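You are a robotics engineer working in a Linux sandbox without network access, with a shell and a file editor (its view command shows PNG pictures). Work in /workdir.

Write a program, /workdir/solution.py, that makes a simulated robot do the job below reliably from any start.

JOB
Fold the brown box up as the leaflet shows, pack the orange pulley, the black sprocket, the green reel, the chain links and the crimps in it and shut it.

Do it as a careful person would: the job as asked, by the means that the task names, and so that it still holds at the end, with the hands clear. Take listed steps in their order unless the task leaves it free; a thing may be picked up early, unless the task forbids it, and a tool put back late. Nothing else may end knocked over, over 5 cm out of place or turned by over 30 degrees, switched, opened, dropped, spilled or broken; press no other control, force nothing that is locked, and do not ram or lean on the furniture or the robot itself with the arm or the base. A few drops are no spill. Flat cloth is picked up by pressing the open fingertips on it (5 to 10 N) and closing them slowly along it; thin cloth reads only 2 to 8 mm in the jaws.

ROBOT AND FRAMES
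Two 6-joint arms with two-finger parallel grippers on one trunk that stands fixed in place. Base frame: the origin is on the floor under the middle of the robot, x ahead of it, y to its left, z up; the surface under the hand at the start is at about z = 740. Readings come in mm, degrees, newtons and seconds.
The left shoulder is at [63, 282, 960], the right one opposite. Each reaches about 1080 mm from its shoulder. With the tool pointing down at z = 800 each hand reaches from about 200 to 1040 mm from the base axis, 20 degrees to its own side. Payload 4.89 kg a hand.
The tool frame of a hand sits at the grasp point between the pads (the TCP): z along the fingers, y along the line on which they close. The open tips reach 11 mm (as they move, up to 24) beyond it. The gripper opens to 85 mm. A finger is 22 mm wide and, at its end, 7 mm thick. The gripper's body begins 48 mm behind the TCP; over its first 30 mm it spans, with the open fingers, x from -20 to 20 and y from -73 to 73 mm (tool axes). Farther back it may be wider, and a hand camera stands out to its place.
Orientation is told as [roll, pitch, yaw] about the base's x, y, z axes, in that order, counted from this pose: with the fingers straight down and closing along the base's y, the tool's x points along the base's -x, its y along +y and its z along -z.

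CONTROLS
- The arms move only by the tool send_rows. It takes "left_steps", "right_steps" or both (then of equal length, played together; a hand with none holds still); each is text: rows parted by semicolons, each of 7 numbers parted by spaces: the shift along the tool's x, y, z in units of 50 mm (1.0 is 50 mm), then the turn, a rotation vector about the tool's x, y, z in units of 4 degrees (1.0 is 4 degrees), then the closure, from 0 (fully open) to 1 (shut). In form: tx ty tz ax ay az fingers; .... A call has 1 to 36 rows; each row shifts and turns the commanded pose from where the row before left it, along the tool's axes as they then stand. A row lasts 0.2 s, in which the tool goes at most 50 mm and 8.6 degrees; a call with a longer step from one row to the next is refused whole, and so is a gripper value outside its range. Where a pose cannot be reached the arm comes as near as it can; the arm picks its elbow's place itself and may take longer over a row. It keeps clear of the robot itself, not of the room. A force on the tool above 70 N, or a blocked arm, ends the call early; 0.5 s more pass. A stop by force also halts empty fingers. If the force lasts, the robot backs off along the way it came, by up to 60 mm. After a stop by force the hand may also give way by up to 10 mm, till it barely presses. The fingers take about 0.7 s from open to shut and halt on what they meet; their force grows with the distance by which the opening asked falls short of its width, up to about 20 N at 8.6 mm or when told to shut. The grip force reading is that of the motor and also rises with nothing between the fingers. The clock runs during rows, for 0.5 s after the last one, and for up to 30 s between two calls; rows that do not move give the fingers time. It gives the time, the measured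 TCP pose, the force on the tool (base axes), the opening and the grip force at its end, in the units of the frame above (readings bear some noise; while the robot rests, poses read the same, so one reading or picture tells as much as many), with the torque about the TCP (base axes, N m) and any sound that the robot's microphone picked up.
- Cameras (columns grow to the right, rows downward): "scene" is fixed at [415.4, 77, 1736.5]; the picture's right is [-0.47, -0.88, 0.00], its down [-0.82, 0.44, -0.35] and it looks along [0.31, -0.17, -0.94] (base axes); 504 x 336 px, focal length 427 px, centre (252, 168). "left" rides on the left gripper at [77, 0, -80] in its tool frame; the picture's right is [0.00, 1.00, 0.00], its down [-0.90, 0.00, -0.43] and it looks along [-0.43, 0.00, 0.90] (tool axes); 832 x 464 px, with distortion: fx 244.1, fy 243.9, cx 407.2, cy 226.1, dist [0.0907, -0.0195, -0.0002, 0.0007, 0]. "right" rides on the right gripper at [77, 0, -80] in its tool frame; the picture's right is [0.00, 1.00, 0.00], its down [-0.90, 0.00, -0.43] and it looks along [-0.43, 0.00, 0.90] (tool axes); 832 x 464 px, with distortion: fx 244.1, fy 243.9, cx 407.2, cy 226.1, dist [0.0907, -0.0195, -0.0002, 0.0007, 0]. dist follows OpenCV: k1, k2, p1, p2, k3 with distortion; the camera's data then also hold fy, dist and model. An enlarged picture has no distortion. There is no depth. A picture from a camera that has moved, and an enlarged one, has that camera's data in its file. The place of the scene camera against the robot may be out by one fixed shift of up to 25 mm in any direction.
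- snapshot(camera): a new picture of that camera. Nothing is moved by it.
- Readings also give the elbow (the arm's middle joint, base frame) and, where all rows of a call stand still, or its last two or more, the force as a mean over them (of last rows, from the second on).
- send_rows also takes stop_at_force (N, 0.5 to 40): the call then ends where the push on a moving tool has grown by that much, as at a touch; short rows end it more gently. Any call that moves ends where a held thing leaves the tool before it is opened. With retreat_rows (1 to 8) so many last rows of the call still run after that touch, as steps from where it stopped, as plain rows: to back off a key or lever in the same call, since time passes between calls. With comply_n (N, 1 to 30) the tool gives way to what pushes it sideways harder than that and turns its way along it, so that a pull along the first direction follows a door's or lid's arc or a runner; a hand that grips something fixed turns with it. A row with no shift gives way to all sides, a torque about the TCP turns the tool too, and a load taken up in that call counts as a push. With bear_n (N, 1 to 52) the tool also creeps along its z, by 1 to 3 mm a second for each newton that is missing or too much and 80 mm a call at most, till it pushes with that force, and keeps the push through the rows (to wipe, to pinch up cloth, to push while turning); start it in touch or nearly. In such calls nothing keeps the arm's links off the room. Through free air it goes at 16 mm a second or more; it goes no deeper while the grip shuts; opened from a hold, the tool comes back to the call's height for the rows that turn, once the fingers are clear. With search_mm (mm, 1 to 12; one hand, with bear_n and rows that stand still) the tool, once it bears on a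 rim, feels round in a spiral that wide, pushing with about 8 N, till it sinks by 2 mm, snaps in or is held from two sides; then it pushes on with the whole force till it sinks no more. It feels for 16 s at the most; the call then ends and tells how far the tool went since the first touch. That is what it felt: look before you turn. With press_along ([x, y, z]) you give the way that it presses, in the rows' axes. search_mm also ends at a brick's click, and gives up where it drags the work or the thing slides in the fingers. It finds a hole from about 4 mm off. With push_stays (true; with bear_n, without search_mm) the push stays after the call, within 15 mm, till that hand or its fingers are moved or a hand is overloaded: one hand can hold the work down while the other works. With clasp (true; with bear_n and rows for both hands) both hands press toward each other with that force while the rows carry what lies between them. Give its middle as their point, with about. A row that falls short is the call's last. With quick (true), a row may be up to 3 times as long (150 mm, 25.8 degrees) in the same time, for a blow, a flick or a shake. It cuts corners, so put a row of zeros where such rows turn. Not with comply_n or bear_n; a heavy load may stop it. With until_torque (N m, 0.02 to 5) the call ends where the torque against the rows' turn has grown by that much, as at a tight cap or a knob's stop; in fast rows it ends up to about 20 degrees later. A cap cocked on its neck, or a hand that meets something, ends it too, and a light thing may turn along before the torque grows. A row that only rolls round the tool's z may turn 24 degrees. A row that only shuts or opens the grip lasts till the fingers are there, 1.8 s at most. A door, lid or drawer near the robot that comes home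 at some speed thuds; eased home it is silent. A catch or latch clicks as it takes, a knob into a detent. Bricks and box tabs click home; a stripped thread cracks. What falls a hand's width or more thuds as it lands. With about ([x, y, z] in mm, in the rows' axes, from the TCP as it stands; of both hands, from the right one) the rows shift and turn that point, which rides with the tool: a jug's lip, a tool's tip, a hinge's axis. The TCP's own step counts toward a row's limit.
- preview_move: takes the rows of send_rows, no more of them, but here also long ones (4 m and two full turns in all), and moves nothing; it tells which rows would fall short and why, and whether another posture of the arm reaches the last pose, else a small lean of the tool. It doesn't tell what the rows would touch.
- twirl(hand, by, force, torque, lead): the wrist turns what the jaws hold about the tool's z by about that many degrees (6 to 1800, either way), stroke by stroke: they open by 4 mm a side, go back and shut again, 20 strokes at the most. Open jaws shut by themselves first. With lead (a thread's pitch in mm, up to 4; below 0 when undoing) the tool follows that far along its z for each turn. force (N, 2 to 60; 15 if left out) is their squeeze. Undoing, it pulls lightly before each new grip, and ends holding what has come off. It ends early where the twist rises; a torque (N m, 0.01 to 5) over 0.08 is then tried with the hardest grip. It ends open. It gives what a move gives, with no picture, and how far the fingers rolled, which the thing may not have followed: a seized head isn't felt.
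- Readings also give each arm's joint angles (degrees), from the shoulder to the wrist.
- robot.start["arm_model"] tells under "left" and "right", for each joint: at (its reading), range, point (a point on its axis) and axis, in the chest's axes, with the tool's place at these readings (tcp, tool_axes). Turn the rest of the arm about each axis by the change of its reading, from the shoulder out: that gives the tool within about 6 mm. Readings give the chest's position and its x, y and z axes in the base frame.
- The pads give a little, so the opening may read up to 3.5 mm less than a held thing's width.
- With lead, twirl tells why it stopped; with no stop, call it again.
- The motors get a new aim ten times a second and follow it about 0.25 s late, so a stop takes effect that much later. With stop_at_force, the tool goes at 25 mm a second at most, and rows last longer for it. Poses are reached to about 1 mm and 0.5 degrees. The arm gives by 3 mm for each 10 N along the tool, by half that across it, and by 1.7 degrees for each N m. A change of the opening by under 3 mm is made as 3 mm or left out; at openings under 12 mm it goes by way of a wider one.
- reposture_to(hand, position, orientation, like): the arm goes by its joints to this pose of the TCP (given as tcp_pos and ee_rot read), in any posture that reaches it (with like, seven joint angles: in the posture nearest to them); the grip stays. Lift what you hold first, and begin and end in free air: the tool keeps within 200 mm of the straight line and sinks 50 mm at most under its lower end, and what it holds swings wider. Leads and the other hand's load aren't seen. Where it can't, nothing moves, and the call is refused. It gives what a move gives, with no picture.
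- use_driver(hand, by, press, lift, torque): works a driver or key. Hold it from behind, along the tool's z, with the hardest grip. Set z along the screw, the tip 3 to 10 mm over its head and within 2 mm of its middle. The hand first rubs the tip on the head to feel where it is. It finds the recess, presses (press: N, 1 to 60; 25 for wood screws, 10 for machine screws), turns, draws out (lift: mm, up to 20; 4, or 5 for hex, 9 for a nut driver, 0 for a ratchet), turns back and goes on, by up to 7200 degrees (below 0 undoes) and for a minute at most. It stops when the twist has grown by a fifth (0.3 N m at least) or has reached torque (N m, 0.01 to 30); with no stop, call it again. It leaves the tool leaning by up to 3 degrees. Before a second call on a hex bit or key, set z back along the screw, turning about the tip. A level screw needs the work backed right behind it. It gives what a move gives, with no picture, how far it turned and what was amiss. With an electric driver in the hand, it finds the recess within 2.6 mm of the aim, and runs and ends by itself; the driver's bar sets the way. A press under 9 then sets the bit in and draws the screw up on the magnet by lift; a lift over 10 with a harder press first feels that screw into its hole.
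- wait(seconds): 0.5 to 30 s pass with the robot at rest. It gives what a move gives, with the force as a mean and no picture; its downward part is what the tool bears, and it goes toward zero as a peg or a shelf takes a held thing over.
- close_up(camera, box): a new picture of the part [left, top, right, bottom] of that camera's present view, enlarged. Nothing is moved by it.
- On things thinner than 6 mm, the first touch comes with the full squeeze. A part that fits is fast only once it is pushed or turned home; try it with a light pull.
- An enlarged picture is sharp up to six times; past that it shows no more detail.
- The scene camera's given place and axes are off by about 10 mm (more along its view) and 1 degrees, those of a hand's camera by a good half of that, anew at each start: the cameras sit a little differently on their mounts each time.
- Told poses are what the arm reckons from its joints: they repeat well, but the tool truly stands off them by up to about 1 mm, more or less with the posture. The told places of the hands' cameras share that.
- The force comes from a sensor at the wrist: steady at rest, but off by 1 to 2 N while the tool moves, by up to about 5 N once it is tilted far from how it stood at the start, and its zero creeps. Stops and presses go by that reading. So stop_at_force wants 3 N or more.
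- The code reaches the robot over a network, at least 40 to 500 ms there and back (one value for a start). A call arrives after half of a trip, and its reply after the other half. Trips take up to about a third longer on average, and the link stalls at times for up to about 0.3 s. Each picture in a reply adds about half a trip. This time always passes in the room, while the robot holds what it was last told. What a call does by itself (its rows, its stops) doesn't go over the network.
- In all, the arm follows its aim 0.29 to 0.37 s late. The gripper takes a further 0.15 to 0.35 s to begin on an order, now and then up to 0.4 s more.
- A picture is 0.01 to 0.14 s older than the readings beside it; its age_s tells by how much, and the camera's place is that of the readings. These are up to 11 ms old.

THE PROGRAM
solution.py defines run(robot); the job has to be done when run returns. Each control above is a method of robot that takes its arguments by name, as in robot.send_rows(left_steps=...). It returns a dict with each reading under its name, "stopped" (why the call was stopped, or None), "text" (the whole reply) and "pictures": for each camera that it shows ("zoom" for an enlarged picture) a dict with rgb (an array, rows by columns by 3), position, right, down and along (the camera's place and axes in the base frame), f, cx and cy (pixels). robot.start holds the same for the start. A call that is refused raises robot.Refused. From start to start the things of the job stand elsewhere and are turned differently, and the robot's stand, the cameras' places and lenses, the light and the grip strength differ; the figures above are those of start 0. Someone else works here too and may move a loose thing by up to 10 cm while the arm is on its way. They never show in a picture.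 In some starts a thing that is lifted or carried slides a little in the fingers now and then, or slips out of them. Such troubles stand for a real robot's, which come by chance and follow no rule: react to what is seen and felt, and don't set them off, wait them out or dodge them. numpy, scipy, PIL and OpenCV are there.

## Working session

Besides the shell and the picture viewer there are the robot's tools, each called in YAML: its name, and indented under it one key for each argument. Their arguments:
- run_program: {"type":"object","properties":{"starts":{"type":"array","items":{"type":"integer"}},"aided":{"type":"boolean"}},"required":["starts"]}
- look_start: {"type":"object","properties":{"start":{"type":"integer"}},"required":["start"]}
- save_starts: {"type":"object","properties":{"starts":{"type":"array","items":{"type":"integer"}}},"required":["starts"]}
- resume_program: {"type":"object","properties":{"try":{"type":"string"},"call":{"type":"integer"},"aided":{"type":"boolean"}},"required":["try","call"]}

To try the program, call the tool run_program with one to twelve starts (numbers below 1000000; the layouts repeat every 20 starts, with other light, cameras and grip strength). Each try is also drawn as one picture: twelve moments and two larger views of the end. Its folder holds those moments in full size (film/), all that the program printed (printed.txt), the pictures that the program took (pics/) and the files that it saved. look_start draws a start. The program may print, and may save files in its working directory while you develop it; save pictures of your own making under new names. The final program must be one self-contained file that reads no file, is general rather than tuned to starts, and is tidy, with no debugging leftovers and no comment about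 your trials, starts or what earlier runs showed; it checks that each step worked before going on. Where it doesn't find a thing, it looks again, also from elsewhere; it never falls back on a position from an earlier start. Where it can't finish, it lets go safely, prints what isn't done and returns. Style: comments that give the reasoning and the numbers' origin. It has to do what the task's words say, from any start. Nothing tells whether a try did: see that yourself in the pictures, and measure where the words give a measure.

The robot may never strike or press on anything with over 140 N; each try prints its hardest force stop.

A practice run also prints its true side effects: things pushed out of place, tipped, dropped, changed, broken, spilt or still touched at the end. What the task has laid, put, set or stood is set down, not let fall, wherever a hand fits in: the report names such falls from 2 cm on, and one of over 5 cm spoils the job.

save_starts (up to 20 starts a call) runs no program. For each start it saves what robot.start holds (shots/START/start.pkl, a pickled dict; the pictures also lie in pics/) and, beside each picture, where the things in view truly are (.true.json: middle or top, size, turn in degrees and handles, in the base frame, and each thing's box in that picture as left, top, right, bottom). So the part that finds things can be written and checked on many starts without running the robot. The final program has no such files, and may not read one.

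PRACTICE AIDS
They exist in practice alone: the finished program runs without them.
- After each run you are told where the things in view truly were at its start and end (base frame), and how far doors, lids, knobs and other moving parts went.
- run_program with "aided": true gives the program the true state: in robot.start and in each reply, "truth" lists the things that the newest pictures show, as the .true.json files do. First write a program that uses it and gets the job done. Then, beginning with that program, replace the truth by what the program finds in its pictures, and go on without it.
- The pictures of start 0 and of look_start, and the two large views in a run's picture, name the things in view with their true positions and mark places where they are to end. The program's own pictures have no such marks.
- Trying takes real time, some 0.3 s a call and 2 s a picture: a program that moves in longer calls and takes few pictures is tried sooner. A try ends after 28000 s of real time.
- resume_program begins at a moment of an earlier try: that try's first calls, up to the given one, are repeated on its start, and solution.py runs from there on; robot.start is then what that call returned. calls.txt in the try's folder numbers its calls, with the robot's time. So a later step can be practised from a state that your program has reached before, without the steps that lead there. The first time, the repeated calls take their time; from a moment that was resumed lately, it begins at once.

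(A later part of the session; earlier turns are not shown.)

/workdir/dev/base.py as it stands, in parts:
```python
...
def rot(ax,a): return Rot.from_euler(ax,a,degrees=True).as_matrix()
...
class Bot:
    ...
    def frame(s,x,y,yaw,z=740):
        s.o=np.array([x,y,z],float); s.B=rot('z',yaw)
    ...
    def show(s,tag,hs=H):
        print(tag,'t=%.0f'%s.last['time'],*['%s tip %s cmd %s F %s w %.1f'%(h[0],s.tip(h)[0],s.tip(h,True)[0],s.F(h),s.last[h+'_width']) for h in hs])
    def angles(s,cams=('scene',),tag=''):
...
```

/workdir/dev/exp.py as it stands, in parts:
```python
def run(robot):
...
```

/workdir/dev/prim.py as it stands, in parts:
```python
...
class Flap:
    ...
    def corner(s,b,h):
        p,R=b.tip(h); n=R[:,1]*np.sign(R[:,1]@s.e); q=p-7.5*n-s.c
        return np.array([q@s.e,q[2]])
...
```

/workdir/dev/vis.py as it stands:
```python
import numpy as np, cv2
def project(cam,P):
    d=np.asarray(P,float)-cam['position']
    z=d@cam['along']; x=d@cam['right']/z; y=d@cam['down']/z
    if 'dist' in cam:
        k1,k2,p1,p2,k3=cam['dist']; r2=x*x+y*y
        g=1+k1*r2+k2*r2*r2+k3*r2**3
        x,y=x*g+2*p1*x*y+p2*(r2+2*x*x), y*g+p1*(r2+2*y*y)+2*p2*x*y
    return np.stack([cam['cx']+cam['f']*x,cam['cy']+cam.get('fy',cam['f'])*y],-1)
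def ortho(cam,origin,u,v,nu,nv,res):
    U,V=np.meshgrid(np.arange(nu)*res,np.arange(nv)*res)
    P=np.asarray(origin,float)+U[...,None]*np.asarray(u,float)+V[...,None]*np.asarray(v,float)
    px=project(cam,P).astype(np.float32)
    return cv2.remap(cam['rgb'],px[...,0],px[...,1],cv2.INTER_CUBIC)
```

View /workdir/pics/m.png

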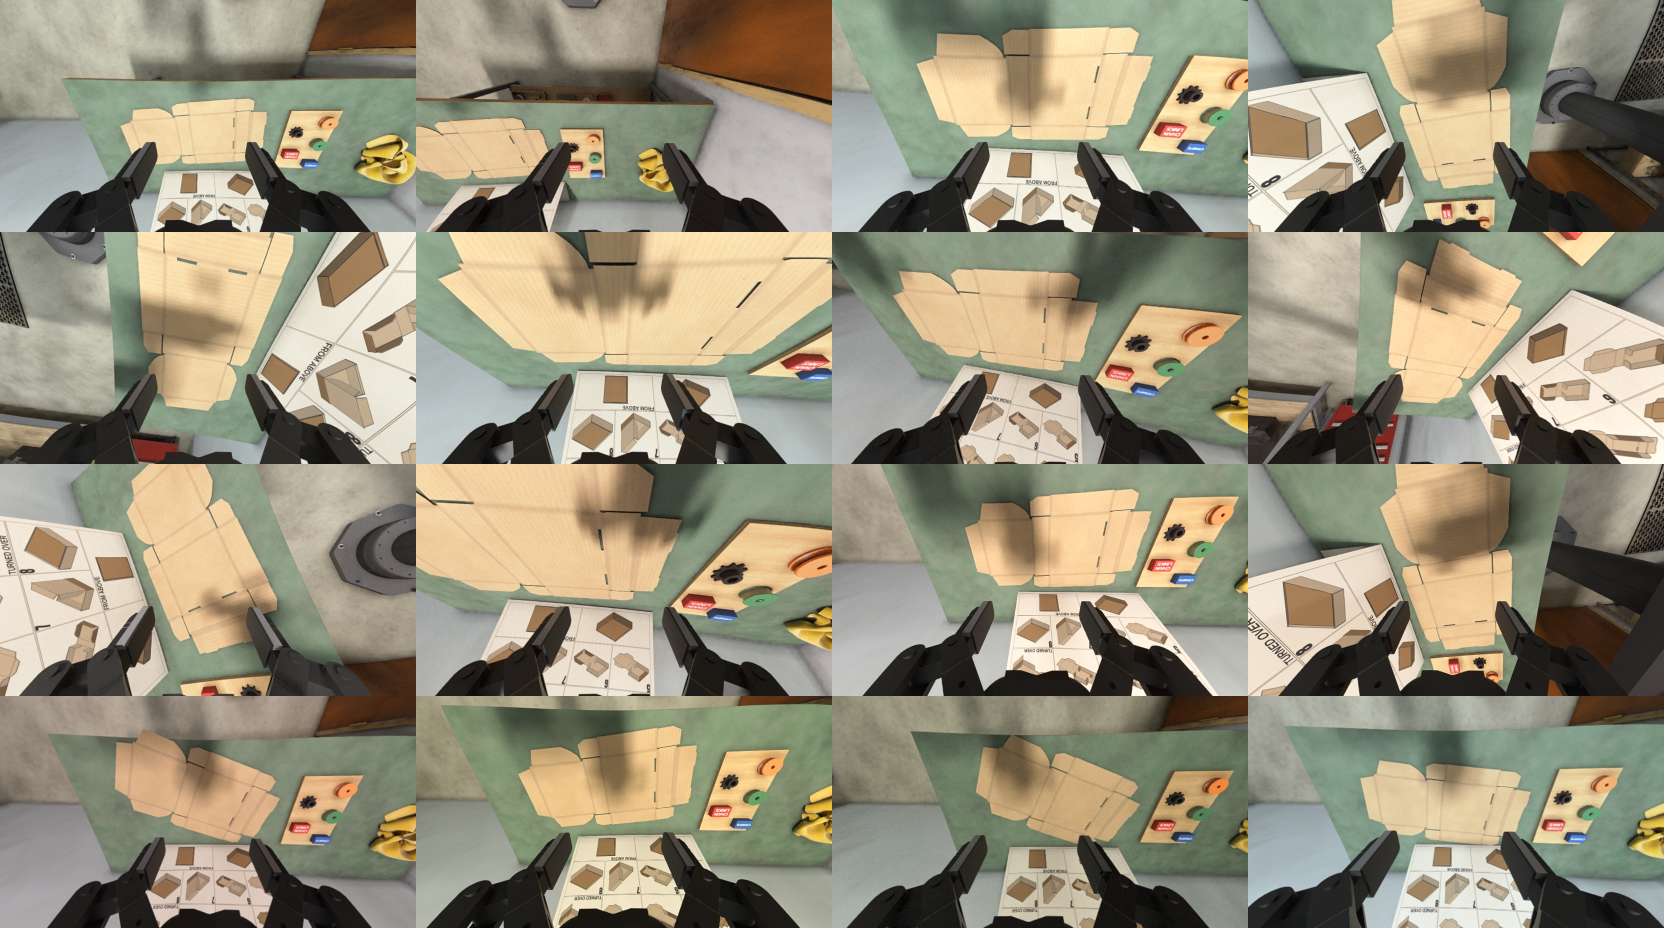

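```bash
cd /workdir; cat > /tmp/c2.py <<'E'
import sys; sys.path.insert(0,'dev')
from vis import *; import pickle,json
exec(open('dev/base.py').read()); exec(open('dev/model.py').read())
np.set_printoptions(precision=2)
for n in range(20):
    s=pickle.load(open(f'shots/{n}/start.pkl','rb'))
    T={t['name']:t for c in('scene','left','right') for t in json.load(open(f'shots/{n}/pics/000_{c}.true.json'))['things']}
    b=T['brown box']; dx=T['orange pulley']['centre'][0]-665; dy=T['orange pulley']['centre'][1]-170
    out=[]
    for h in ('right','left'):
        cam=s['pictures'][h]; im=cv2.GaussianBlur(cam['rgb'].astype(np.float32),(0,0),1)+4
        def samp(P):
            px=project(cam,P).round().astype(int); ok=(px[:,0]>0)&(px[:,0]<831)&(px[:,1]>0)&(px[:,1]<280); c=im[px[ok,1],px[ok,0]]
            if len(c)<5: return np.zeros(3),0
            return np.percentile(np.log(c[:,0]/c[:,1]),[3,50,97]),np.median(np.log(c[:,1]/c[:,2]))
        g=np.mgrid[-70:70:5,-260:120:5].reshape(2,-1).T; card=np.c_[g,np.zeros(len(g))]@rot('z',b['yaw']+180).T+b['centre']
        g=np.mgrid[540:600:4,10:300:4].reshape(2,-1).T; tab=np.c_[g+[dx,dy],np.full(len(g),740)]
        g=np.mgrid[380:500:4,-200:200:4].reshape(2,-1).T; fl=np.c_[g+[dx,dy],np.full(len(g),740)]
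        out+=['%s %.2f'%samp(x) for x in ((card,tab,fl) if h=='right' else (tab,))]
    print(n,' | '.join(out))
E
python3 /tmp/c2.py
```

```text
0 [0.01 0.07 0.22] 0.26 | [-0.13 -0.1  -0.07] 0.17 | [-0.11 -0.08  0.13] 0.17 | [-0.13 -0.12 -0.1 ] 0.14
1 [0.11 0.12 0.14] 0.27 | [-0.17 -0.14 -0.11] 0.18 | [0.01 0.04 0.53] 0.13 | [-0.16 -0.14 -0.11] 0.16
2 [0.12 0.2  0.21] 0.30 | [-0.15 -0.12 -0.09] 0.22 | [0.05 0.09 0.57] 0.18 | [-0.12 -0.1   0.03] 0.20
3 [0.12 0.13 0.16] 0.24 | [-0.21 -0.17 -0.14] 0.15 | [0. 0. 0.] 0.00 | [-0.18 -0.16 -0.13] 0.12
4 [0.15 0.16 0.16] 0.20 | [-0.2  -0.16 -0.13] 0.11 | [0.01 0.03 0.52] 0.06 | [-0.15 -0.13 -0.03] 0.10
5 [0.16 0.18 0.19] 0.31 | [-0.19 -0.16 -0.13] 0.19 | [0. 0. 0.] 0.00 | [-0.24 -0.21 -0.19] 0.10
6 [0.16 0.17 0.18] 0.27 | [-0.19 -0.15 -0.12] 0.19 | [0.02 0.04 0.53] 0.13 | [-0.15 -0.13 -0.1 ] 0.17
7 [0.17 0.18 0.2 ] 0.30 | [-0.16 -0.13 -0.1 ] 0.20 | [-0.13 -0.11  0.54] 0.20 | [-0.14 -0.12 -0.09] 0.21
8 [0.17 0.17 0.2 ] 0.35 | [-0.18 -0.15  0.38] 0.25 | [0. 0. 0.] 0.00 | [-0.12 -0.1  -0.06] 0.24
9 [0.19 0.2  0.21] 0.29 | [-0.16 -0.12 -0.08] 0.21 | [0.04 0.07 0.57] 0.15 | [-0.14 -0.11 -0.08] 0.19
10 [0.16 0.17 0.18] 0.29 | [-0.19 -0.15 -0.12] 0.20 | [0.02 0.05 0.53] 0.16 | [-0.11 -0.09 -0.06] 0.20
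11 [0.14 0.15 0.15] 0.24 | [-0.22 -0.19 -0.15] 0.16 | [-0.    0.02  0.52] 0.11 | [-0.18 -0.16 -0.14] 0.16
12 [0.16 0.17 0.17] 0.25 | [-0.19 -0.16 -0.13] 0.16 | [-0.    0.03  0.52] 0.11 | [-0.19 -0.17 -0.13] 0.14
13 [0.1  0.11 0.14] 0.24 | [-0.22 -0.18  0.13] 0.15 | [-0.21  0.1   0.12] 0.23 | [-0.19 -0.17 -0.14] 0.12
14 [0.17 0.18 0.2 ] 0.33 | [-0.17 -0.13  0.03] 0.24 | [0.04 0.07 0.55] 0.20 | [-0.14 -0.12 -0.08] 0.21
15 [0.15 0.16 0.18] 0.28 | [-0.2  -0.17 -0.13] 0.18 | [0. 0. 0.] 0.00 | [-0.14 -0.12 -0.1 ] 0.20
16 [0.17 0.18 0.2 ] 0.29 | [-0.18 -0.15 -0.12] 0.19 | [0. 0. 0.] 0.00 | [-0.11 -0.09 -0.06] 0.21
17 [0.1  0.13 0.18] 0.29 | [-0.18 -0.15 -0.12] 0.20 | [0.   0.02 0.53] 0.15 | [-0.11 -0.09 -0.06] 0.21
18 [0.08 0.14 0.15] 0.19 | [-0.21 -0.17 -0.14] 0.10 | [0.   0.03 0.52] 0.05 | [-0.18 -0.16 -0.13] 0.08
19 [0.13 0.14 0.16] 0.28 | [-0.22 -0.19 -0.16] 0.18 | [-0.01  0.01  0.03] 0.12 | [-0.18 -0.16 -0.13] 0.17
```

```bash
mkdir -p /workdir/src; cd /workdir; cat > src/a_geometry.py <<'E'
import re

import cv2
import numpy as np
from scipy.optimize import least_squares
from scipy.spatial.transform import Rotation

LEFT, RIGHT = 'left', 'right'
TABLE_Z = 740.0                 # given with the task; checked by touch before any fold
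UP = np.array([0.0, 0.0, 1.0])


class Stuck(Exception):
    """A step did not work, and trying it again did not help."""


# ---------------------------------------------------------------- geometry

def sind(angle):
    return np.sin(np.radians(angle))


def cosd(angle):
    return np.cos(np.radians(angle))


def heading(azimuth):
    return np.array([cosd(azimuth), sind(azimuth), 0.0])


def turn(axis, angle):
    """Rotation matrix: `angle` degrees about the unit vector `axis`."""
    return Rotation.from_rotvec(np.radians(angle) * np.asarray(axis, float)).as_matrix()


def wrap(angle, period=360.0):
    return (angle + period / 2) % period - period / 2


FINGERS_DOWN = np.diag([-1.0, 1.0, -1.0])       # the tool's axes at roll = pitch = yaw = 0


def tool(spin=0.0, lean=0.0, toward=0.0):
    """Tool axes: fingers down, spun about the vertical, the body then leant toward an azimuth.

    Spin 0 closes along y with the camera on the -x side; spin 90 closes along x.
    """
    return turn(heading(toward + 90), lean) @ turn(UP, spin) @ FINGERS_DOWN


def tip_reach(width):
    """How far the finger tips stand beyond the TCP: 11 mm open, 24 mm shut.

    The fingers swing on 57.5 mm links, which stand 37 mm outward when open.
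    """
    return np.sqrt(57.5 ** 2 - (37 - (85.4 - width) / 2) ** 2) - 33


FINGER_WIDTH, FINGER_THICKNESS = 22.0, 7.5
KNUCKLE = 13.0                  # from pad face to the finger's back, from 6 mm above the tip on


def corner_drop(axes, width=0.0):
    """Height of the middle of the finger tips over their lowest corner."""
    return FINGER_WIDTH / 2 * abs(axes[2, 0]) + (width / 2 + FINGER_THICKNESS) * abs(axes[2, 1])


class Frame:
    """A frame that lies on the table, at (x, y) and turned by yaw."""

    def __init__(self, x=0.0, y=0.0, yaw=0.0):
        self.pose = np.array([x, y, yaw], float)
        self.origin = np.array([x, y, TABLE_Z])
        self.axes = turn(UP, yaw)

    def to_base(self, points):
        return np.asarray(points, float) @ self.axes.T + self.origin

    def from_base(self, points):
        return (np.asarray(points, float) - self.origin) @ self.axes


TABLE = Frame()
E
cat > src/b_blank.py <<'E'


# ---------------------------------------------------------------- the blank
# The box's frame has its origin under the middle of the base, v toward the front wall and u
# across. Sizes are in mm, measured on the flat blank with the hand cameras. The card is 3 mm
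# thick and hinges in its middle plane.

CARD = 3.0
SIDE_U, WALL_V, EAR_V = 89.0, 81.5, 78.5        # creases of the sides, end walls and ears
WING_U, LID_V, FLAP_V = 85.0, -130.3, -283.0    # creases of the wings, the lid and its flap
RIDGE_V, INNER_V, INNER_END = 130.4, 136.5, 182.4
SIDE_HEIGHT, WING_HEIGHT, FLAP_HEIGHT = 48.0, 40.0, 38.0
RIDGE_Z = 52.0                                  # top of the rolled front wall
SIDES = {'near': -1, 'far': 1}                  # sign of u


def rectangle(u0, u1, v0, v1):
    return [(u0, v0), (u1, v0), (u1, v1), (u0, v1)]


def symmetric(half):
    return half + [(-u, v) for u, v in reversed(half)]


class Panel:
    """A flat piece of the blank: its outline, and the crease that ties it to its parent."""

    def __init__(self, outline, parent=None, crease=(0, 0), outward=(0, 1)):
        self.outline = np.array(outline, float)
        self.parent = parent
        self.crease = np.array([crease[0], crease[1], CARD / 2])
        self.axis = np.array([outward[1], -outward[0], 0.0])
        # Points every 5 mm along the edges, clear of the corners, and the edges' directions.
        points, tangents = [], []
        for a, b in zip(self.outline, np.roll(self.outline, -1, axis=0)):
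            length = np.linalg.norm(b - a)
            count = int((length - 2) // 5)
            for offset in (np.arange(count) - (count - 1) / 2) * 5:
                points.append((a + b) / 2 + (b - a) * offset / length)
                tangents.append((b - a) / length)
        self.edge = np.c_[points, np.full(len(points), CARD / 2)]
        self.tangent = np.c_[tangents, np.zeros(len(points))]


def make_panels():
    """The blank's panels, each after its parent."""
    panels = {
        'base': Panel(rectangle(-SIDE_U, SIDE_U, -WALL_V, WALL_V)),
        'front wall': Panel(rectangle(-90.5, 90.5, WALL_V, RIDGE_V), 'base', (0, WALL_V)),
        'ridge': Panel(rectangle(-86, 86, RIDGE_V, INNER_V), 'front wall', (0, RIDGE_V)),
        'inner wall': Panel(symmetric([(86, INNER_V), (83, INNER_END), (66, INNER_END), (64, 185.4),
                                       (33, 185.4), (31, INNER_END)]), 'ridge', (0, INNER_V)),
        'back wall': Panel(rectangle(-SIDE_U, SIDE_U, LID_V, -WALL_V), 'base', (0, -WALL_V), (0, -1)),
        'lid': Panel(rectangle(-WING_U, WING_U, FLAP_V, LID_V), 'back wall', (0, LID_V), (0, -1)),
        'flap': Panel(symmetric([(80, FLAP_V), (68, FLAP_V - FLAP_HEIGHT)]), 'lid', (0, FLAP_V), (0, -1)),
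    }
    for name, s in SIDES.items():
        def mirrored(outline):
            return [(s * u, v) for u, v in outline]
        panels[name + ' side'] = Panel(
            mirrored(rectangle(SIDE_U, SIDE_U + SIDE_HEIGHT, -EAR_V, EAR_V)), 'base', (s * SIDE_U, 0), (s, 0))
        panels[name + ' front ear'] = Panel(
            mirrored([(91.5, EAR_V), (135, EAR_V), (135, 118), (124.5, 137.7), (91.5, 137.7)]),
            name + ' side', (0, EAR_V))
        panels[name + ' back ear'] = Panel(
            mirrored([(92.3, -134), (125, -134), (135, -115), (135, -EAR_V), (92.3, -EAR_V)]),
            name + ' side', (0, -EAR_V), (0, -1))
        panels[name + ' wing'] = Panel(
            mirrored([(WING_U, -276), (125, -261), (125, -180), (117, -165), (108, -152), (101, -144),
                      (93, -138.8), (WING_U, -137.3)]), 'lid', (s * WING_U, 0), (s, 0))
    return panels


PANELS = make_panels()


def folded(angles, frame=None):
    """For each panel, the rotation and shift from the flat blank to where it stands.

    Creases left out of `angles` are flat. The result is in the base frame if `frame` is given.
    """
    places = {'base': (frame.axes, frame.origin) if frame else (np.eye(3), np.zeros(3))}
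    for name, panel in PANELS.items():
        if panel.parent:
            rotation, shift = places[panel.parent]
            if angles.get(name):
                fold = turn(panel.axis, angles[name])
                rotation, shift = rotation @ fold, rotation @ (panel.crease - fold @ panel.crease) + shift
            places[name] = rotation, shift
    return places


def slab(name, places):
    """The corners of a panel's two faces."""
    rotation, shift = places[name]
    outline = PANELS[name].outline
    return [np.c_[outline, np.full(len(outline), z)] @ rotation.T + shift for z in (0.0, CARD)]
E
cat > src/c_vision.py <<'E'


# ---------------------------------------------------------------- seeing the box
# Card is told from the table by log(red / green), which shadows leave alone. Against the table's
# own value in the same picture, the floor reads about +0.18 and card +0.25 to +0.6.

class View:
    """A hand camera's picture without distortion, and where the camera stood."""

    def __init__(self, hand, picture, mount):
        self.hand = hand
        self.focal = np.array([picture['f'], picture.get('fy', picture['f'])])
        self.centre = np.array([picture['cx'], picture['cy']])
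        matrix = np.diag([*self.focal, 1.0])
        matrix[:2, 2] = self.centre
        self.rgb = cv2.undistort(picture['rgb'].astype(np.float32), matrix,
                                 np.array(picture.get('dist', np.zeros(5)), float))
        self.told_position = np.array(picture['position'], float)
        self.told_axes = np.array([picture['right'], picture['down'], picture['along']], float)
        self.set_mount(mount)

        self.smooth = cv2.GaussianBlur(self.rgb, (0, 0), 0.9) + 4      # + 4: black has no hue
        self.red = np.log(self.smooth[..., 0] / self.smooth[..., 1])
        self.yellow = np.log(self.smooth[..., 1] / self.smooth[..., 2])
        self.light = self.smooth.max(axis=2)
        greenish = (self.red < -0.04) & (self.yellow > 0.03) & (self.light > 50)
        self.table_red = np.median(self.red[greenish]) if greenish.sum() > 1000 else -0.15
        self.red -= self.table_red
        self.table = (abs(self.red) < 0.085) & (self.yellow > 0.0) & (self.light > 30)
        self.card = (self.red > 0.2) & (self.red < 0.7) & (self.yellow > 0.12) & (self.light > 40)

    def set_mount(self, mount):
        """Corrects the told place by the mount's error: a shift (mm) and a turn (degrees)."""
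        self.position = self.told_position + mount[:3] @ self.told_axes
        self.axes = Rotation.from_rotvec(np.radians(mount[3:])).as_matrix() @ self.told_axes

    def project(self, points):
        local = (points - self.position) @ self.axes.T
        return local[..., :2] / np.maximum(local[..., 2:], 10.0) * self.focal + self.centre

    def on_plane(self, pixels, z):
        """Where the rays of these pixels meet the level plane at height z."""
        pixels = np.asarray(pixels, float)
        rays = np.concatenate([(pixels - self.centre) / self.focal, np.ones(pixels.shape[:-1] + (1,))], -1)
        rays = rays @ self.axes
        return self.position + rays * (z - self.position[2]) / np.minimum(rays[..., 2:], -0.05)

    @staticmethod
    def lookup(image, pixels):
        """The image's nearest values; zero outside it."""
        column, row = np.moveaxis(np.round(pixels).astype(int), -1, 0)
        inside = (column >= 0) & (column < image.shape[1]) & (row >= 0) & (row < image.shape[0])
        return image[np.where(inside, row, 0), np.where(inside, column, 0)] * inside

    def paint(self, polygons):
        """A mask of the picture, set where any of these polygons (base frame) would show."""
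        mask = np.zeros(self.red.shape, np.uint8)
        for polygon in polygons:
            corners = np.clip(self.project(polygon), -2e4, 2e4)
            cv2.fillPoly(mask, [np.round(corners * 16).astype(np.int32)], 1, shift=4)
        return mask


class Outline:
    """Points of the box that should lie on its outline in a view, and where that is seen to run."""

    def __init__(self, view, places):
        self.view = view
        covered = view.paint([face for name in PANELS for face in slab(name, places)])
        names, points, normals = [], [], []
        for index, (name, panel) in enumerate(PANELS.items()):
            rotation, shift = places[name]
            middle = panel.edge @ rotation.T + shift
            pixel = view.project(middle)
            along = view.project(middle + panel.tangent @ rotation.T) - pixel
            across = along[:, ::-1] * [1, -1] / np.maximum(np.linalg.norm(along, axis=1, keepdims=True), 1e-6)
            thickness = view.project(middle + rotation[:, 2]) - pixel
            for normal in (across, -across):
                # Of the edge's two faces, the one that stands farther out draws the outline.
                point = panel.edge + np.outer(np.sign((thickness * normal).sum(1)), UP * CARD / 2)
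                rim = view.project(point @ rotation.T + shift)
                free = view.lookup(view.light, rim) > 5
                for distance in (2.5, 4.5):
                    free &= view.lookup(covered, rim + distance * normal) == 0
                names.append(np.full(free.sum(), index))
                points.append(point[free])
                normals.append(normal[free])
        self.panel, self.point, self.normal = map(np.concatenate, (names, points, normals))
        self.found = np.zeros(len(self.panel), bool)
        self.seen = np.zeros((len(self.panel), 2))

    def placed(self, places):
        rotations, shifts = (np.array(part)[self.panel] for part in zip(*places.values()))
        return np.einsum('nij,nj->ni', rotations, self.point) + shifts

    def match(self, places, reach):
        """Seeks across the outline, `reach` pixels each way, for the nearest card-to-table step."""
        if not len(self.panel):
            return
        view, rim = self.view, self.view.project(self.placed(places))
        steps = np.arange(-reach - 3, reach + 3.1, 0.5)
        pixels = (rim[:, None] + steps[:, None] * self.normal[:, None]).astype(np.float32)
        colour = cv2.remap(view.smooth, pixels[..., 0], pixels[..., 1], cv2.INTER_LINEAR,
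                           borderMode=cv2.BORDER_REPLICATE)
        red = np.log(colour[..., 0] / colour[..., 1])
        # The step lies where the colour is an even mix of those 2.5 pixels to either side.
        inner, here, after, outer = slice(1, -6), slice(6, -1), None, None
        count = len(steps) - 11
        inner, here, after, outer = (slice(k, k + count) for k in (0, 5, 6, 11))
        mix = colour[:, inner] + colour[:, outer]
        level = np.log(mix[..., 0] / mix[..., 1])
        before, behind = red[:, here] - level, red[:, after] - level
        step = (view.lookup(view.card, pixels[:, inner]) & view.lookup(view.table, pixels[:, outer])
                & (before >= -0.004) & (behind < 0.004) & (before > behind))
        offset = steps[here] + 0.5 * before / np.maximum(before - behind, 1e-6)
        best = np.argmin(np.where(step, abs(offset), np.inf), axis=1)
        rows = np.arange(len(best))
        self.found = step[rows, best]
        self.seen = rim + np.where(self.found, offset[rows, best], 0)[:, None] * self.normal

    def errors(self, places):
        return ((self.view.project(self.placed(places)) - self.seen) * self.normal).sum(1)[self.found]

    def tally(self, places):
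        """How many points agree with the picture, and how many have bare table on their card side."""
        inside = self.view.project(self.placed(places)) - 3.5 * self.normal
        return int((abs(self.errors(places)) < 1.5).sum()), int(self.view.lookup(self.view.table, inside).sum())


def search_box(view, frame, angles, shift, swing):
    """Tries all places within `shift` mm and `swing` degrees; gives the one that suits the view best."""
    places = folded(angles, frame)
    outline = Outline(view, places)
    if len(outline.panel) < 20:
        return frame
    pick = slice(None, None, max(1, len(outline.panel) // 120))
    rim = outline.placed(places)[pick]
    outward = outline.normal[pick] @ view.axes[:2]
    outward -= np.outer(outward[:, 2], np.ones(3)) * (rim - view.position) / (rim - view.position)[:, 2:]
    outward /= np.linalg.norm(outward, axis=1, keepdims=True)
    evidence = view.card.astype(np.float32) - view.table
    best = frame.pose
    for step, shift, swing in ((10.0, shift, swing), (3.0, 12.0, 4.0)):
        probes = [frame.from_base(rim + side * step * outward) for side in (-1, 1)]
        grid = np.mgrid[-shift:shift + 1:step, -shift:shift + 1:step].reshape(2, -1).T + best[:2]
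        offsets = np.c_[grid, np.zeros(len(grid))][:, None]
        scores = []
        for yaw in best[2] + np.arange(-swing, swing + 0.1, step / 3):
            inside, outside = (view.lookup(evidence, view.project(Frame(0, 0, yaw).to_base(p) + offsets))
                               for p in probes)
            score = (inside - outside).sum(1)
            scores.append((score.max(), *grid[score.argmax()], yaw))
        best = np.array(max(scores)[1:])
    return Frame(*best)


class Fit:
    """Fits the box's outline to views: its place, its loose creases and, if asked, the camera mounts.

    `doubts` tells for each loose crease how far, in degrees, it may be off the given angle.
    """

    def __init__(self, views, frame, angles, doubts, mounts=None):
        hands = list(mounts or ())
        start = np.concatenate([frame.pose, [angles.get(name, 0.0) for name in doubts]]
                               + [mounts[hand] for hand in hands])
        # The mounts are off by about 5 mm and 0.5 degrees, as the task says.
        spread = np.concatenate([[30, 30, 10], list(doubts.values())] + [[5, 5, 5, 0.6, 0.6, 0.6]] * len(hands))

        def adopt(values):
            self.frame = Frame(*values[:3])
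            self.angles = {**angles, **dict(zip(doubts, values[3:]))}
            self.mounts = dict(zip(hands, values[3 + len(doubts):].reshape(-1, 6)))
            for view in views:
                if view.hand in self.mounts:
                    view.set_mount(self.mounts[view.hand])
            return folded(self.angles, self.frame)

        def residuals(values, outlines, tolerance):
            places = adopt(values)
            errors = np.concatenate([outline.errors(places) for outline in outlines])
            # Errors along one edge go together, so a point counts as good to only two pixels;
            # those beyond the tolerance count ever less.
            soft = np.sign(errors) * tolerance * np.sqrt(np.log1p((errors / tolerance) ** 2))
            return np.concatenate([soft / 2, (values - start) / spread])

        values = start
        for reach in (16, 8, 4, 3):
            places = adopt(values)
            outlines = [Outline(view, places) for view in views]
            for outline in outlines:
                outline.match(places, reach)
            result = least_squares(residuals, values, args=(outlines, reach / 4), x_scale=spread, max_nfev=12)
            values = result.x
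        places = adopt(values)
        self.outlines = outlines
        self.tallies = [outline.tally(places) for outline in outlines]
        self.sigma = np.sqrt(np.diag(np.linalg.inv(result.jac.T @ result.jac)))
        self.doubts = dict(zip(doubts, self.sigma[3:]))
E
sed -i '/inner, here, after, outer = slice(1, -6)/d' src/c_vision.py
cat > dev/vt.py <<'E'
import pickle,sys,time,glob
for f in sorted(glob.glob('/workdir/src/[a-c]*.py')): exec(open(f).read())
np.set_printoptions(precision=2,suppress=True,linewidth=200)
TN={'front wall':'front wall','wall top':'ridge','inner wall':'inner wall','back wall':'back wall','lid':'lid','lid flap':'flap'}
for a,b in (('left','far'),('right','near')):
    for c,d in (('side','side'),('front ear','front ear'),('back ear','back ear'),('lid wing','wing')): TN[a+' '+c]=b+' '+d
def true_pose(truths):
    T={t['name']:t for t in truths}; ang={TN[k[10:]]:t['now'] for k,t in T.items() if 'now' in t}
    M={'':(0,0),' left side':(89,0),' right side':(-89,0),' back wall':(0,-81.5),' front wall':(0,81.5)}
    if abs(ang.get('back wall',9))<1: M[' lid']=(0,-130.3)
    if abs(ang.get('back wall',9))<1 and abs(ang.get('lid',9))<1: M.update({' lid flap':(0,-283)})
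    A=[];B=[]
    for k,m in M.items():
        t=T.get('brown box'+k)
        if t: A.append(m); B.append(t.get('pivot',t['centre'])[:2])
    if len(A)<2: return None,ang
    A=np.array(A,float);B=np.array(B); a=A-A.mean(0); c=B-B.mean(0)
    yaw=np.degrees(np.arctan2((a[:,0]*c[:,1]-a[:,1]*c[:,0]).sum(),(a*c).sum()))
    o=B.mean(0)-turn(UP,yaw)[:2,:2]@A.mean(0); return np.r_[o,yaw],ang
def draw(fit,k,scale=1):
    o=fit.outlines[k]; v=o.view; pl=folded(fit.angles,fit.frame)
    im=cv2.resize(np.clip(v.rgb,0,255).astype(np.uint8),None,fx=scale,fy=scale,interpolation=cv2.INTER_CUBIC)
    S=lambda p:np.round(((p+0.5)*scale-0.5)*16).astype(np.int32)
    for n in PANELS: cv2.polylines(im,[S(np.clip(v.project(np.mean(slab(n,pl),0)),-1e4,1e4))],True,(0,0,255),1,cv2.LINE_AA,4)
    e=np.zeros(len(o.found)); e[o.found]=o.errors(pl)
    for p,f,x in zip(v.project(o.placed(pl)),o.found,e): cv2.circle(im,tuple(map(int,S(p))),24,(255,0,255) if not f else (255,255,0) if abs(x)<1.5 else (255,0,0),-1,cv2.LINE_AA,4)
    return im[...,::-1]
E
cat > /tmp/t1.py <<'E'
exec(open('/workdir/dev/vt.py').read())
RES={}
for s in (102,107,110,113,114,120):
    L=pickle.load(open(f'/workdir/runs/034_start{s}/log.pkl','rb')); tp,_=true_pose([t for l in L for t in l['truth']])
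    t=time.time(); Z=np.zeros(6); V=[View(l['hand'],l['pic'],Z) for l in L]
    f=search_box(V[0],Frame(700,-170,0),{},220,45); t1=time.time()-t
    f0=Fit(V[:1],f,{},{}); fit=Fit([V[0]]+V[2:],f0.frame,{},{},{LEFT:Z,RIGHT:Z})
    print(s,tp,f.pose-tp,f0.frame.pose-tp,f0.tallies,'cal',fit.frame.pose-tp,'t %.1f %.1f'%(t1,time.time()-t)); print('  ',fit.mounts,fit.sigma[:9],fit.tallies)
    pl=folded({},fit.frame); print('   rms',np.array([o.errors(pl).std() for o in fit.outlines]),np.array([o.errors(pl).mean() for o in fit.outlines]))
    for o in fit.outlines:
        P=o.placed(pl)[o.found]; sc=np.linalg.norm(P-o.view.position,axis=1)/244
        for k,p,e in zip(o.panel[o.found],o.point[o.found],o.errors(pl)*sc):
            n=list(PANELS)[k]; ol=PANELS[n].outline; b=np.roll(ol,-1,0); d=[np.linalg.norm(p[:2]-(x+np.clip((p[:2]-x)@(y-x)/((y-x)@(y-x)),0,1)*(y-x))) for x,y in zip(ol,b)]; j=np.argmin(d)
            RES.setdefault((n,tuple(ol[j]),tuple(b[j])),[]).append(e)
cv2.imwrite('/workdir/pics/m.png',np.vstack([draw(fit,1),draw(fit,7)]))
for k,v in RES.items():
    if len(v)>20 and abs(np.median(v))>0.3: print(k[0],np.array(k[1:]).ravel(),len(v),'%.2f'%np.median(v))
E
python3 /tmp/t1.py
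```

```text
102 [ 827.78 -192.57    4.52] [ 5.22 -3.43  0.48] [ 6.58 -2.78 -0.09] [(231, 0)] cal [ 0.44  0.69 -0.13] t 1.2 1.6
   {'left': array([ 1.75, -4.63,  1.91,  0.58, -0.48,  0.59]), 'right': array([ 2.12, -2.37, -3.81, -0.41, -0.09, -0.04])} [0.14 0.15 0.07 0.51 0.55 0.27 0.08 0.08 0.07] [(230, 0), (274, 0), (220, 0), (192, 0), (184, 0), (269, 0), (237, 0), (219, 0), (166, 0)]
   rms [0.29 0.36 0.37 0.46 0.42 0.37 0.32 0.4  0.39] [-0.07 -0.02  0.19  0.03 -0.11  0.07 -0.07 -0.08  0.  ]
107 [ 641.77 -109.15    2.3 ] [1.23 2.15 0.37] [3.8  3.53 0.16] [(150, 3)] cal [ 0.76 -0.22 -0.21] t 1.1 1.6
   {'left': array([-0.69, 10.01,  2.13, -0.07, -0.25,  0.12]), 'right': array([-0.37,  0.63, -6.82, -0.13,  0.31, -0.21])} [0.16 0.17 0.09 0.61 0.73 0.31 0.11 0.1  0.08] [(270, 0), (268, 0), (215, 0), (190, 0), (181, 0), (268, 0), (146, 0), (204, 0), (111, 0)]
   rms [0.33 0.36 0.39 0.4  0.47 0.36 0.43 0.67 0.56] [-0.09 -0.01  0.22 -0.04 -0.    0.05 -0.24 -0.1   0.09]
110 [ 713.83 -188.91  -19.48] [ 9.17  8.91 -0.86] [ 8.41  5.76 -0.57] [(154, 0)] cal [ 0.16 -0.4  -0.1 ] t 0.9 1.4
   {'left': array([ 6.43, -7.1 , -2.97, -0.01, -0.64, -0.61]), 'right': array([-3.44, -4.45, -9.23, -0.11,  0.3 ,  0.61])} [0.14 0.15 0.07 0.51 0.51 0.26 0.07 0.08 0.07] [(248, 0), (249, 0), (197, 0), (189, 0), (177, 0), (247, 0), (241, 0), (217, 0), (187, 0)]
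   rms [0.25 0.26 0.22 0.24 0.34 0.23 0.19 0.21 0.39] [-0.09  0.01  0.04  0.02  0.07 -0.05 -0.05 -0.06  0.06]
113 [ 661.32 -192.07    6.64] [-4.32 -4.93  0.69] [-2.54 -4.98  0.26] [(271, 0)] cal [-1.46  0.29  0.16] t 1.0 1.5
   {'left': array([ 3.76,  3.87,  8.7 ,  0.13,  0.2 , -0.23]), 'right': array([ 0.85,  2.12, -1.46, -0.03, -0.43, -0.3 ])} [0.15 0.18 0.08 0.58 0.6  0.29 0.09 0.09 0.07] [(271, 0), (270, 0), (212, 0), (175, 0), (171, 0), (269, 0), (241, 0), (211, 0), (153, 0)]
   rms [0.27 0.49 0.47 0.59 0.77 0.39 0.47 0.59 0.55] [ 0.04  0.06  0.01 -0.43  0.21  0.01 -0.07 -0.08  0.15]
114 [738.52 -90.76 -21.07] [-1.52 -5.24 -0.59] [-1.09 -4.9  -0.22] [(249, 1)] cal [-0.2 -0.3  0. ] t 1.0 1.4
   {'left': array([ 3.9 ,  2.28,  3.6 ,  0.05, -0.07, -0.19]), 'right': array([ 2.89, -1.07, -0.41,  0.32, -0.15,  0.19])} [0.15 0.15 0.08 0.51 0.58 0.27 0.09 0.08 0.07] [(249, 0), (256, 0), (202, 0), (185, 0), (162, 0), (259, 0), (232, 0), (210, 0), (153, 0)]
   rms [0.32 0.39 0.31 0.28 0.4  0.28 0.28 0.35 0.31] [-0.14 -0.03  0.07  0.15  0.03  0.01 -0.11 -0.08  0.07]
120 [ 752.61 -185.44   -6.15] [-8.61 -0.56  0.15] [-8.99 -1.51  0.27] [(137, 0)] cal [-0.05  0.    0.07] t 1.0 1.4
   {'left': array([ 2.37, -2.11, -2.99,  0.19, -0.12, -0.04]), 'right': array([ 1.76,  5.65, 12.4 , -0.17,  0.68,  0.2 ])} [0.15 0.17 0.07 0.56 0.6  0.32 0.09 0.09 0.08] [(224, 0), (246, 0), (179, 0), (171, 0), (146, 0), (241, 0), (160, 0), (200, 0), (137, 0)]
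   rms [0.3  0.43 0.33 0.38 0.41 0.45 0.45 0.4  0.52] [-0.18  0.02  0.21 -0.1   0.01  0.   -0.23 -0.11  0.44]
inner wall [-83.  182.4 -86.  136.5] 287 -0.36
flap [  68. -321.  -68. -321.] 1033 -0.90
near front ear [-135.   118.  -124.5  137.7] 130 -0.37
near front ear [-124.5  137.7  -91.5  137.7] 223 -0.49
near back ear [-125. -134. -135. -115.] 122 0.35
near wing [ -85. -276. -125. -261.] 204 0.46
near wing [-125. -261. -125. -180.] 339 0.70
near wing [-125. -180. -117. -165.] 109 0.44
far wing [ 125. -261.  125. -180.] 773 0.55
far wing [ 125. -180.  117. -165.] 153 0.42
inner wall [ 86.  136.5  83.  182.4] 359 -0.33
lid [ -85. -283.   85. -283.] 64 -0.67
lid [ -85.  -130.3  -85.  -283. ] 26 -0.91
far front ear [124.5 137.7  91.5 137.7] 276 -0.39
far wing [  85. -276.  125. -261.] 414 0.54
```

```bash
cd /workdir; sed -i 's/SIDE_HEIGHT, WING_HEIGHT, FLAP_HEIGHT = 48.0, 40.0, 38.0/SIDE_HEIGHT, WING_HEIGHT, FLAP_HEIGHT = 48.0, 40.6, 37.0/; s/(125, -261), (125, -180), (117, -165)/(125.6, -261.5), (125.6, -180), (117.3, -164.8)/; s/(124.5, 137.7), (91.5, 137.7)/(124.5, 137.3), (91.5, 137.3)/' src/b_blank.py
F='s/\[(\[.*//; s/.. back ear.: [0-9]*,* *//g'; grep -v '^ *$' runs/020_start2/printed.txt | tail -24 | sed "$F" | cut -c1-170; for r in 021 022 023 024; do echo == $r; sed -n '/^def run/,$p' runs/${r}_start2/solution.py | cut -c1-200; grep -v '^ *$' runs/${r}_start2/printed.txt | sed "$F; s/cmd \[[^]]*\]//g" | cut -c1-170; done | head -120
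```

```text
ear F [0.  0.6 0.4]
ear F [-0.4  0.5  0.6] 14.5 0.4
    {'L front ear': 88, 'L side': 74, 'R front ear': 89, 'R side': 74} 
[98.9 -0.8] [-0.9  6.3  1.4]
[79.9 35.3] [-2.7 13.6 11.2]
    {'inner wall': 38, 'L front ear': 88, 'L side': 74, 'R front ear': 89, 'R side': 74, 'wall top': 12} 
    {'inner wall': 16, 'L side': 74, 'R front ear': 89, 'R side': 74, 'wall top': 1} 
[102.9   1.6] [-2.7 22.6  7. ]
[88.8 24.7] [1.8 5.9 2.3]
    {'front wall': 1, 'inner wall': 36, 'L side': 74, 'R front ear': 89, 'R side': 74, 'wall top': 12} 
[76.5 43.5] [ 1.9  2.5 -0.1]
    {'front wall': 14, 'inner wall': 38, 'L side': 74, 'R front ear': 89, 'R side': 74, 'wall top': 14} 
[58.7 59.7] [0.9 2.5 0.4]
    {'front wall': 28, 'inner wall': 39, 'L side': 74, 'R front ear': 89, 'R side': 74, 'wall top': 14} 
[38.1 71.4] [0.6 2.8 3. ]
    {'front wall': 43, 'inner wall': 39, 'L side': 74, 'R front ear': 89, 'R side': 74, 'wall top': 14} 
[15.4 70.7] [-0.1  3.   4.6]
    {'front wall': 53, 'inner wall': 52, 'L front ear': 88, 'L side': 74, 'R front ear': 89, 'wall top': 16} 
[-4.8 66.5] [0.6 2.1 5.1]
    {'front wall': 65, 'inner wall': 64, 'L front ear': 88, 'L side': 74, 'R front ear': 89, 'wall top': 17} 
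[-20.7  60.6] [-1.3  0.8  6.5]
    {'front wall': 77, 'inner wall': 73, 'L front ear': 91, 'L side': 75, 'R front ear': 93, 'wall top': 17} 
[-33.1  56.7] [0.8 0.1 7. ]
    {'front wall': 90, 'inner wall': 72, 'L front ear': 109, 'L side': 77, 'R front ear': 110, 'wall top': 16} 
== 021
def run(robot):
    b=Bot(robot); locate(b,('scene','left')); h='left'; R=tool(0,0,0)
    def st(a,bb,z,step=4):
        b.move(left=([0,(a+bb)/2,z],R,bb-a),step=step); b.show('%d %d %d'%(a,bb,z),(h,)); b.angles(('scene',h))
    p=b.tip(h)[0]; print(p)
    b.move(left=[([0,p[1]+w/2,57],R,w) for w in (8,16,24,32,40)],step=6)
    st(54,88,48); st(54,86,38); st(55,85,28); st(60,84,22); st(66,84,20); st(71,84,20); st(74,83,20); st(78,80,20)
    print(b.last['left_grasp_force'])
    st(55,100,20); st(55,100,70,15)
    print(' '*1500)
    {'front wall': 90, 'inner wall': 72, 'L front ear': 109, 'L side': 77, 'R front ear': 111, 'wall top': 16} 
[-1.1 56.9 56.9]
54 88 48 t=229 l tip [-0.4 69.8 50.6]  F [-0.7 -1.1 11.3] w 34.9
    {'front wall': 90, 'inner wall': 93, 'L front ear': 91, 'R front ear': 91, 'R side': 80, 'wall top': 14} 
54 86 38 t=232 l tip [-0.1 68.7 42. ]  F [-2.3 -2.  13.2] w 33.2
    {'front wall': 89, 'inner wall': 104, 'L front ear': 89, 'R front ear': 89, 'R side': 82, 'wall top': 15} 
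55 85 28 t=235 l tip [-0.2 68.7 35.2]  F [-3.7 -2.  18.2] w 31.9
    {'front wall': 89, 'inner wall': 112, 'L front ear': 90, 'R front ear': 90, 'R side': 84, 'wall top': 23} 
(left tool)
60 84 22 t=240 l tip [ 0.4 71.7 25.3]  F [-1.7  1.5  6.7] w 23.5
    {'front wall': 89, 'inner wall': 116, 'L front ear': 90, 'R front ear': 90, 'R side': 86, 'wall top': 32} 
66 84 20 t=243 l tip [ 0.5 74.2 23.3]  F [-0.5 -1.   5.4] w 18.9
    {'front wall': 90, 'inner wall': 123, 'L front ear': 89, 'R front ear': 89, 'R side': 86, 'wall top': 35} 
71 84 20 t=245 l tip [ 0.6 76.  22.3]  F [ 0.8 -3.2  2.7] w 14.7
    {'front wall': 90, 'inner wall': 122, 'L front ear': 89, 'R front ear': 89, 'R side': 87, 'wall top': 44} 
74 83 20 t=248 l tip [ 0.4 78.3 21.3]  F [ 2.8 -2.9  2.6] w 10.7
    {'front wall': 90, 'inner wall': 119, 'L front ear': 89, 'R front ear': 89, 'R side': 87, 'wall top': 54} 
78 80 20 t=250 l tip [ 0.2 78.9 19.7]  F [-1.4 -2.1 -0.2] w 9.2
    {'front wall': 90, 'inner wall': 121, 'L front ear': 90, 'R front ear': 90, 'R side': 87, 'wall top': 57} 
25.3
55 100 20 t=253 l tip [ 0.4 77.3 20.8]  F [ 0.4 -0.6  1.9] w 45.1
    {'front wall': 87, 'inner wall': 103, 'L front ear': 89, 'R front ear': 89, 'R side': 87, 'wall top': 41} 
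55 100 70 t=256 l tip [ 0.3 77.8 70.4]  F [-0.  -0.7  0.3] w 45.1
    {'front wall': 51, 'inner wall': 72, 'L front ear': 86, 'R front ear': 86, 'R side': 82, 'wall top': 29} 
== 022
def run(robot):
    b=Bot(robot); locate(b,('scene','left')); h='left'; R=tool(0,0,0)
    def st(a,bb,z,step=4):
        b.move(left=([0,(a+bb)/2,z],R,bb-a),step=step); b.show('%d %d %d'%(a,bb,z),(h,)); b.angles(('scene',h))
    st(71,86,20); st(71,86,36); st(78.5,78.5,36); st(78.5,78.5,31,2); st(78.5,78.5,24,2); st(78.5,78.5,14,2)
    print(b.last['left_grasp_force'])
    st(65,92,14); st(65,92,70,15)
    print(' '*1500)
    {'front wall': 90, 'inner wall': 123, 'L front ear': 89, 'R front ear': 89, 'R side': 87, 'wall top': 49} 
71 86 20 t=252 l tip [-0.4 77.8 20. ]  F [-1.4 -3.8  2.7] w 15.5
    {'front wall': 90, 'inner wall': 120, 'L front ear': 89, 'R front ear': 89, 'R side': 87, 'wall top': 51} 
71 86 36 t=254 l tip [-0.5 77.2 34.7]  F [-0.4 -7.2 -0.7] w 15.5
    {'front wall': 89, 'inner wall': 115, 'L front ear': 89, 'R front ear': 89, 'R side': 87, 'wall top': 42} 
78 78 36 t=257 l tip [-0.1 77.5 35. ]  F [-1.7 -4.5  1.8] w 10.5
    {'front wall': 90, 'inner wall': 124, 'L front ear': 89, 'R front ear': 89, 'R side': 87, 'wall top': 49} 
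78 78 31 t=259 l tip [-0.1 78.  34.6]  F [-3.6 -1.1  9.9] w 9.2
    {'front wall': 90, 'inner wall': 122, 'L front ear': 90, 'R front ear': 90, 'R side': 87, 'wall top': 56} 
78 78 24 t=262 l tip [-0.5 78.4 34.4]  F [-6.2  0.6 21.6] w 8.8
    {'front wall': 90, 'inner wall': 120, 'L front ear': 90, 'R front ear': 90, 'R side': 88, 'wall top': 58} 
78 78 14 t=264 l tip [-0.3 78.4 34.2]  F [-11.4   4.3  40. ] w 8.8
    {'front wall': 90, 'inner wall': 119, 'L front ear': 90, 'R front ear': 90, 'R side': 88, 'wall top': 59} 
38.0
65 92 14 t=268 l tip [-0.4 78.7 13.7]  F [ 0.7 -1.6  2.7] w 27.3
    {'front wall': 89, 'inner wall': 114, 'L front ear': 89, 'R front ear': 89, 'R side': 87, 'wall top': 51} 
65 92 70 t=270 l tip [-0.2 78.7 69.1]  F [ 0.4 -0.7  0.2] w 26.9
    {'front wall': 51, 'inner wall': 73, 'L front ear': 88, 'R front ear': 88, 'R side': 82, 'wall top': 33} 
== 023
def run(robot):
    b=Bot(robot); locate(b,('scene','left')); h='left'; R=tool(180,25,0)
    b.move(left=[([0,77.5,20],None,17),([-30,77.5,22],R,17),([-30,78.3,22],R,11),([-30,78.3,22],R,11)],step=5,turn=3); b.show('l'); b.angles(('scene',h))
    unpress(b,'right',12); RR=tool(0,10,90)
    b.move(right=[([10,-60,90],),([90,-40,110],RR),([55,77,90],),([55,77,62],)]); b.angles(('scene',h,'right'))
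    b.move(right=([55,77,45],),step=2,stop_at_force=5); b.show('touch')
    z=b.tip('right')[0][2]
    for d in (5,10,14,18,22):
        b.move(right=([55,77,z-d],),step=2); b.show('r'); b.angles(('scene',h))
    b.move(right=([55,77,90],),step=10); b.angles(('scene',h))
    b.move(left=[([-30,78.3,22],R,30)]*2,step=10); b.angles(('scene',h))
    print(' '*1500)
    {'front wall': 90, 'inner wall': 123, 'L side': 87, 'R front ear': 89, 'R side': 87, 'wall top': 49} 
l t=254 l tip [-29.3  76.9  21.7]  F [ 2.7 -5.9  0.5] w 12.4 r tip [ -0.1 -30.3   4.1]  F [ 0.2 -3.6 48.8] w 0.0
    {'front wall': 90, 'inner wall': 122, 'L side': 87, 'R front ear': 89, 'R side': 87, 'wall top': 51} 
unpress [-4.3  2.9 15.1]
    {'front wall': 90, 'inner wall': 121, 'L front ear': 89, 'L side': 87, 'R front ear': 89, 'R side': 87, 'wall top': 52} 
touch t=266 l tip [-29.5  78.5  21.4]  F [ 0.7 -1.2  1.7] w 12.0 r tip [56.9 75.8 54.4]  F [-0.2  0.   1.5] w 0.0
r t=268 l tip [-29.8  78.2  21.2]  F [-0.5 -0.9  0.7] w 12.0 r tip [56.3 76.1 54. ]  F [ 3.1 -1.3  8.8] w 0.0
    {'front wall': 90, 'inner wall': 120, 'L front ear': 89, 'L side': 87, 'R front ear': 89, 'R side': 87, 'wall top': 53} 
r t=270 l tip [-29.9  78.3  21.3]  F [-0.6 -0.5  1. ] w 12.0 r tip [56.2 76.2 53.7]  F [ 1.  -2.3 16.7] w 0.0
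    {'front wall': 90, 'inner wall': 119, 'L front ear': 89, 'L side': 87, 'R front ear': 89, 'R side': 87, 'wall top': 54} 
r t=272 l tip [-29.9  78.7  21.3]  F [-0.3  1.4  0.9] w 11.1 r tip [56.3 75.7 52.5]  F [-0.6 -4.  22.5] w 0.0
    {'front wall': 89, 'inner wall': 106, 'L front ear': 89, 'L side': 88, 'R front ear': 89, 'R side': 88, 'wall top': 69} 
r t=274 l tip [-29.9  78.6  21.3]  F [0.6 1.4 1. ] w 11.5 r tip [56.3 75.8 52.2]  F [-2.7 -3.7 30.5] w 0.0
    {'front wall': 89, 'inner wall': 106, 'L front ear': 89, 'L side': 88, 'R front ear': 89, 'R side': 88, 'wall top': 70} 
r t=277 l tip [-29.9  78.5  21.3]  F [1.3 0.9 0.8] w 11.5 r tip [56.4 75.8 52.1]  F [-5.  -4.1 38.8] w 0.0
    {'front wall': 89, 'inner wall': 106, 'L front ear': 89, 'L side': 88, 'R front ear': 89, 'R side': 88, 'wall top': 70} 
    {'front wall': 89, 'inner wall': 109, 'L front ear': 89, 'L side': 88, 'R front ear': 89, 'R side': 88, 'wall top': 67} 
    {'front wall': 87, 'inner wall': 97, 'L front ear': 89, 'L side': 87, 'R front ear': 89, 'R side': 87, 'wall top': 52} 
== 024
def run(robot):
    b=Bot(robot); locate(b,('scene','left')); h='left'; R=tool(180,25,0)
    b.move(left=[([-30,78.3,14],R,11)],step=3); b.show('l'); b.angles(('scene',h))
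    for w in (8,5,0):
        b.move(left=[([-30,78.3,14],R,w)]*3,step=5,turn=3); b.show('l'); print(b.last['left_grasp_force']); b.angles(('scene',h))
    p=b.tip('right')[0]
    for d in (4,8,12):
        b.move(right=(p-[0,0,d],),step=2); b.show('r'); b.angles(('scene',h))
    b.move(left=[([-30,78.3,14],R,12)]*2,step=10); b.show('l'); b.angles(('scene',h))
    b.move(right=([55,77,120],),step=10); b.angles(('scene',h))
    b.move(left=[([-30,78.3,14],R,30)]*2,step=10); b.angles(('scene',h))
    print(' '*1500)
    {'front wall': 89, 'inner wall': 106, 'L side': 88, 'R front ear': 89, 'R side': 88, 'wall top': 70} 
(left tool)
l t=279 l tip [-29.4  77.6  15.9]  F [-0.8 -2.2  3.6] w 11.1 r tip [57.7 75.1 52.7]  F [-2.1  0.1  3.5] w 0.0
    {'front wall': 89, 'inner wall': 107, 'L side': 88, 'R front ear': 89, 'R side': 88, 'wall top': 69} 
l t=282 l tip [-29.1  78.2  15. ]  F [-0.3 -1.9  2.8] w 9.2 r tip [57.9 75.  52.7]  F [-1.7 -0.5  3.6] w 0.0
6.5
    {'front wall': 90, 'inner wall': 110, 'L side': 88, 'R front ear': 89, 'R side': 88, 'wall top': 69} 
l t=285 l tip [-29.1  78.2  15. ]  F [ 0.4 -1.7  2.8] w 9.2 r tip [57.9 75.1 52.7]  F [-1.6 -0.6  3.7] w 0.0
20.9
    {'front wall': 90, 'inner wall': 110, 'L side': 88, 'R front ear': 89, 'R side': 88, 'wall top': 69} 
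l t=287 l tip [-29.   78.3  14.9]  F [-0.  -1.3  4.6] w 9.2 r tip [57.9 75.1 52.7]  F [-1.4 -0.5  3.5] w 0.0
37.6
    {'front wall': 90, 'inner wall': 111, 'L side': 88, 'R front ear': 89, 'R side': 88, 'wall top': 69} 
r t=290 l tip [-28.9  78.3  14.8]  F [ 2.8 -2.5  2.7] w 9.2 r tip [57.9 75.1 52.4]  F [-4.9 -0.7 10.4] w 0.0
```

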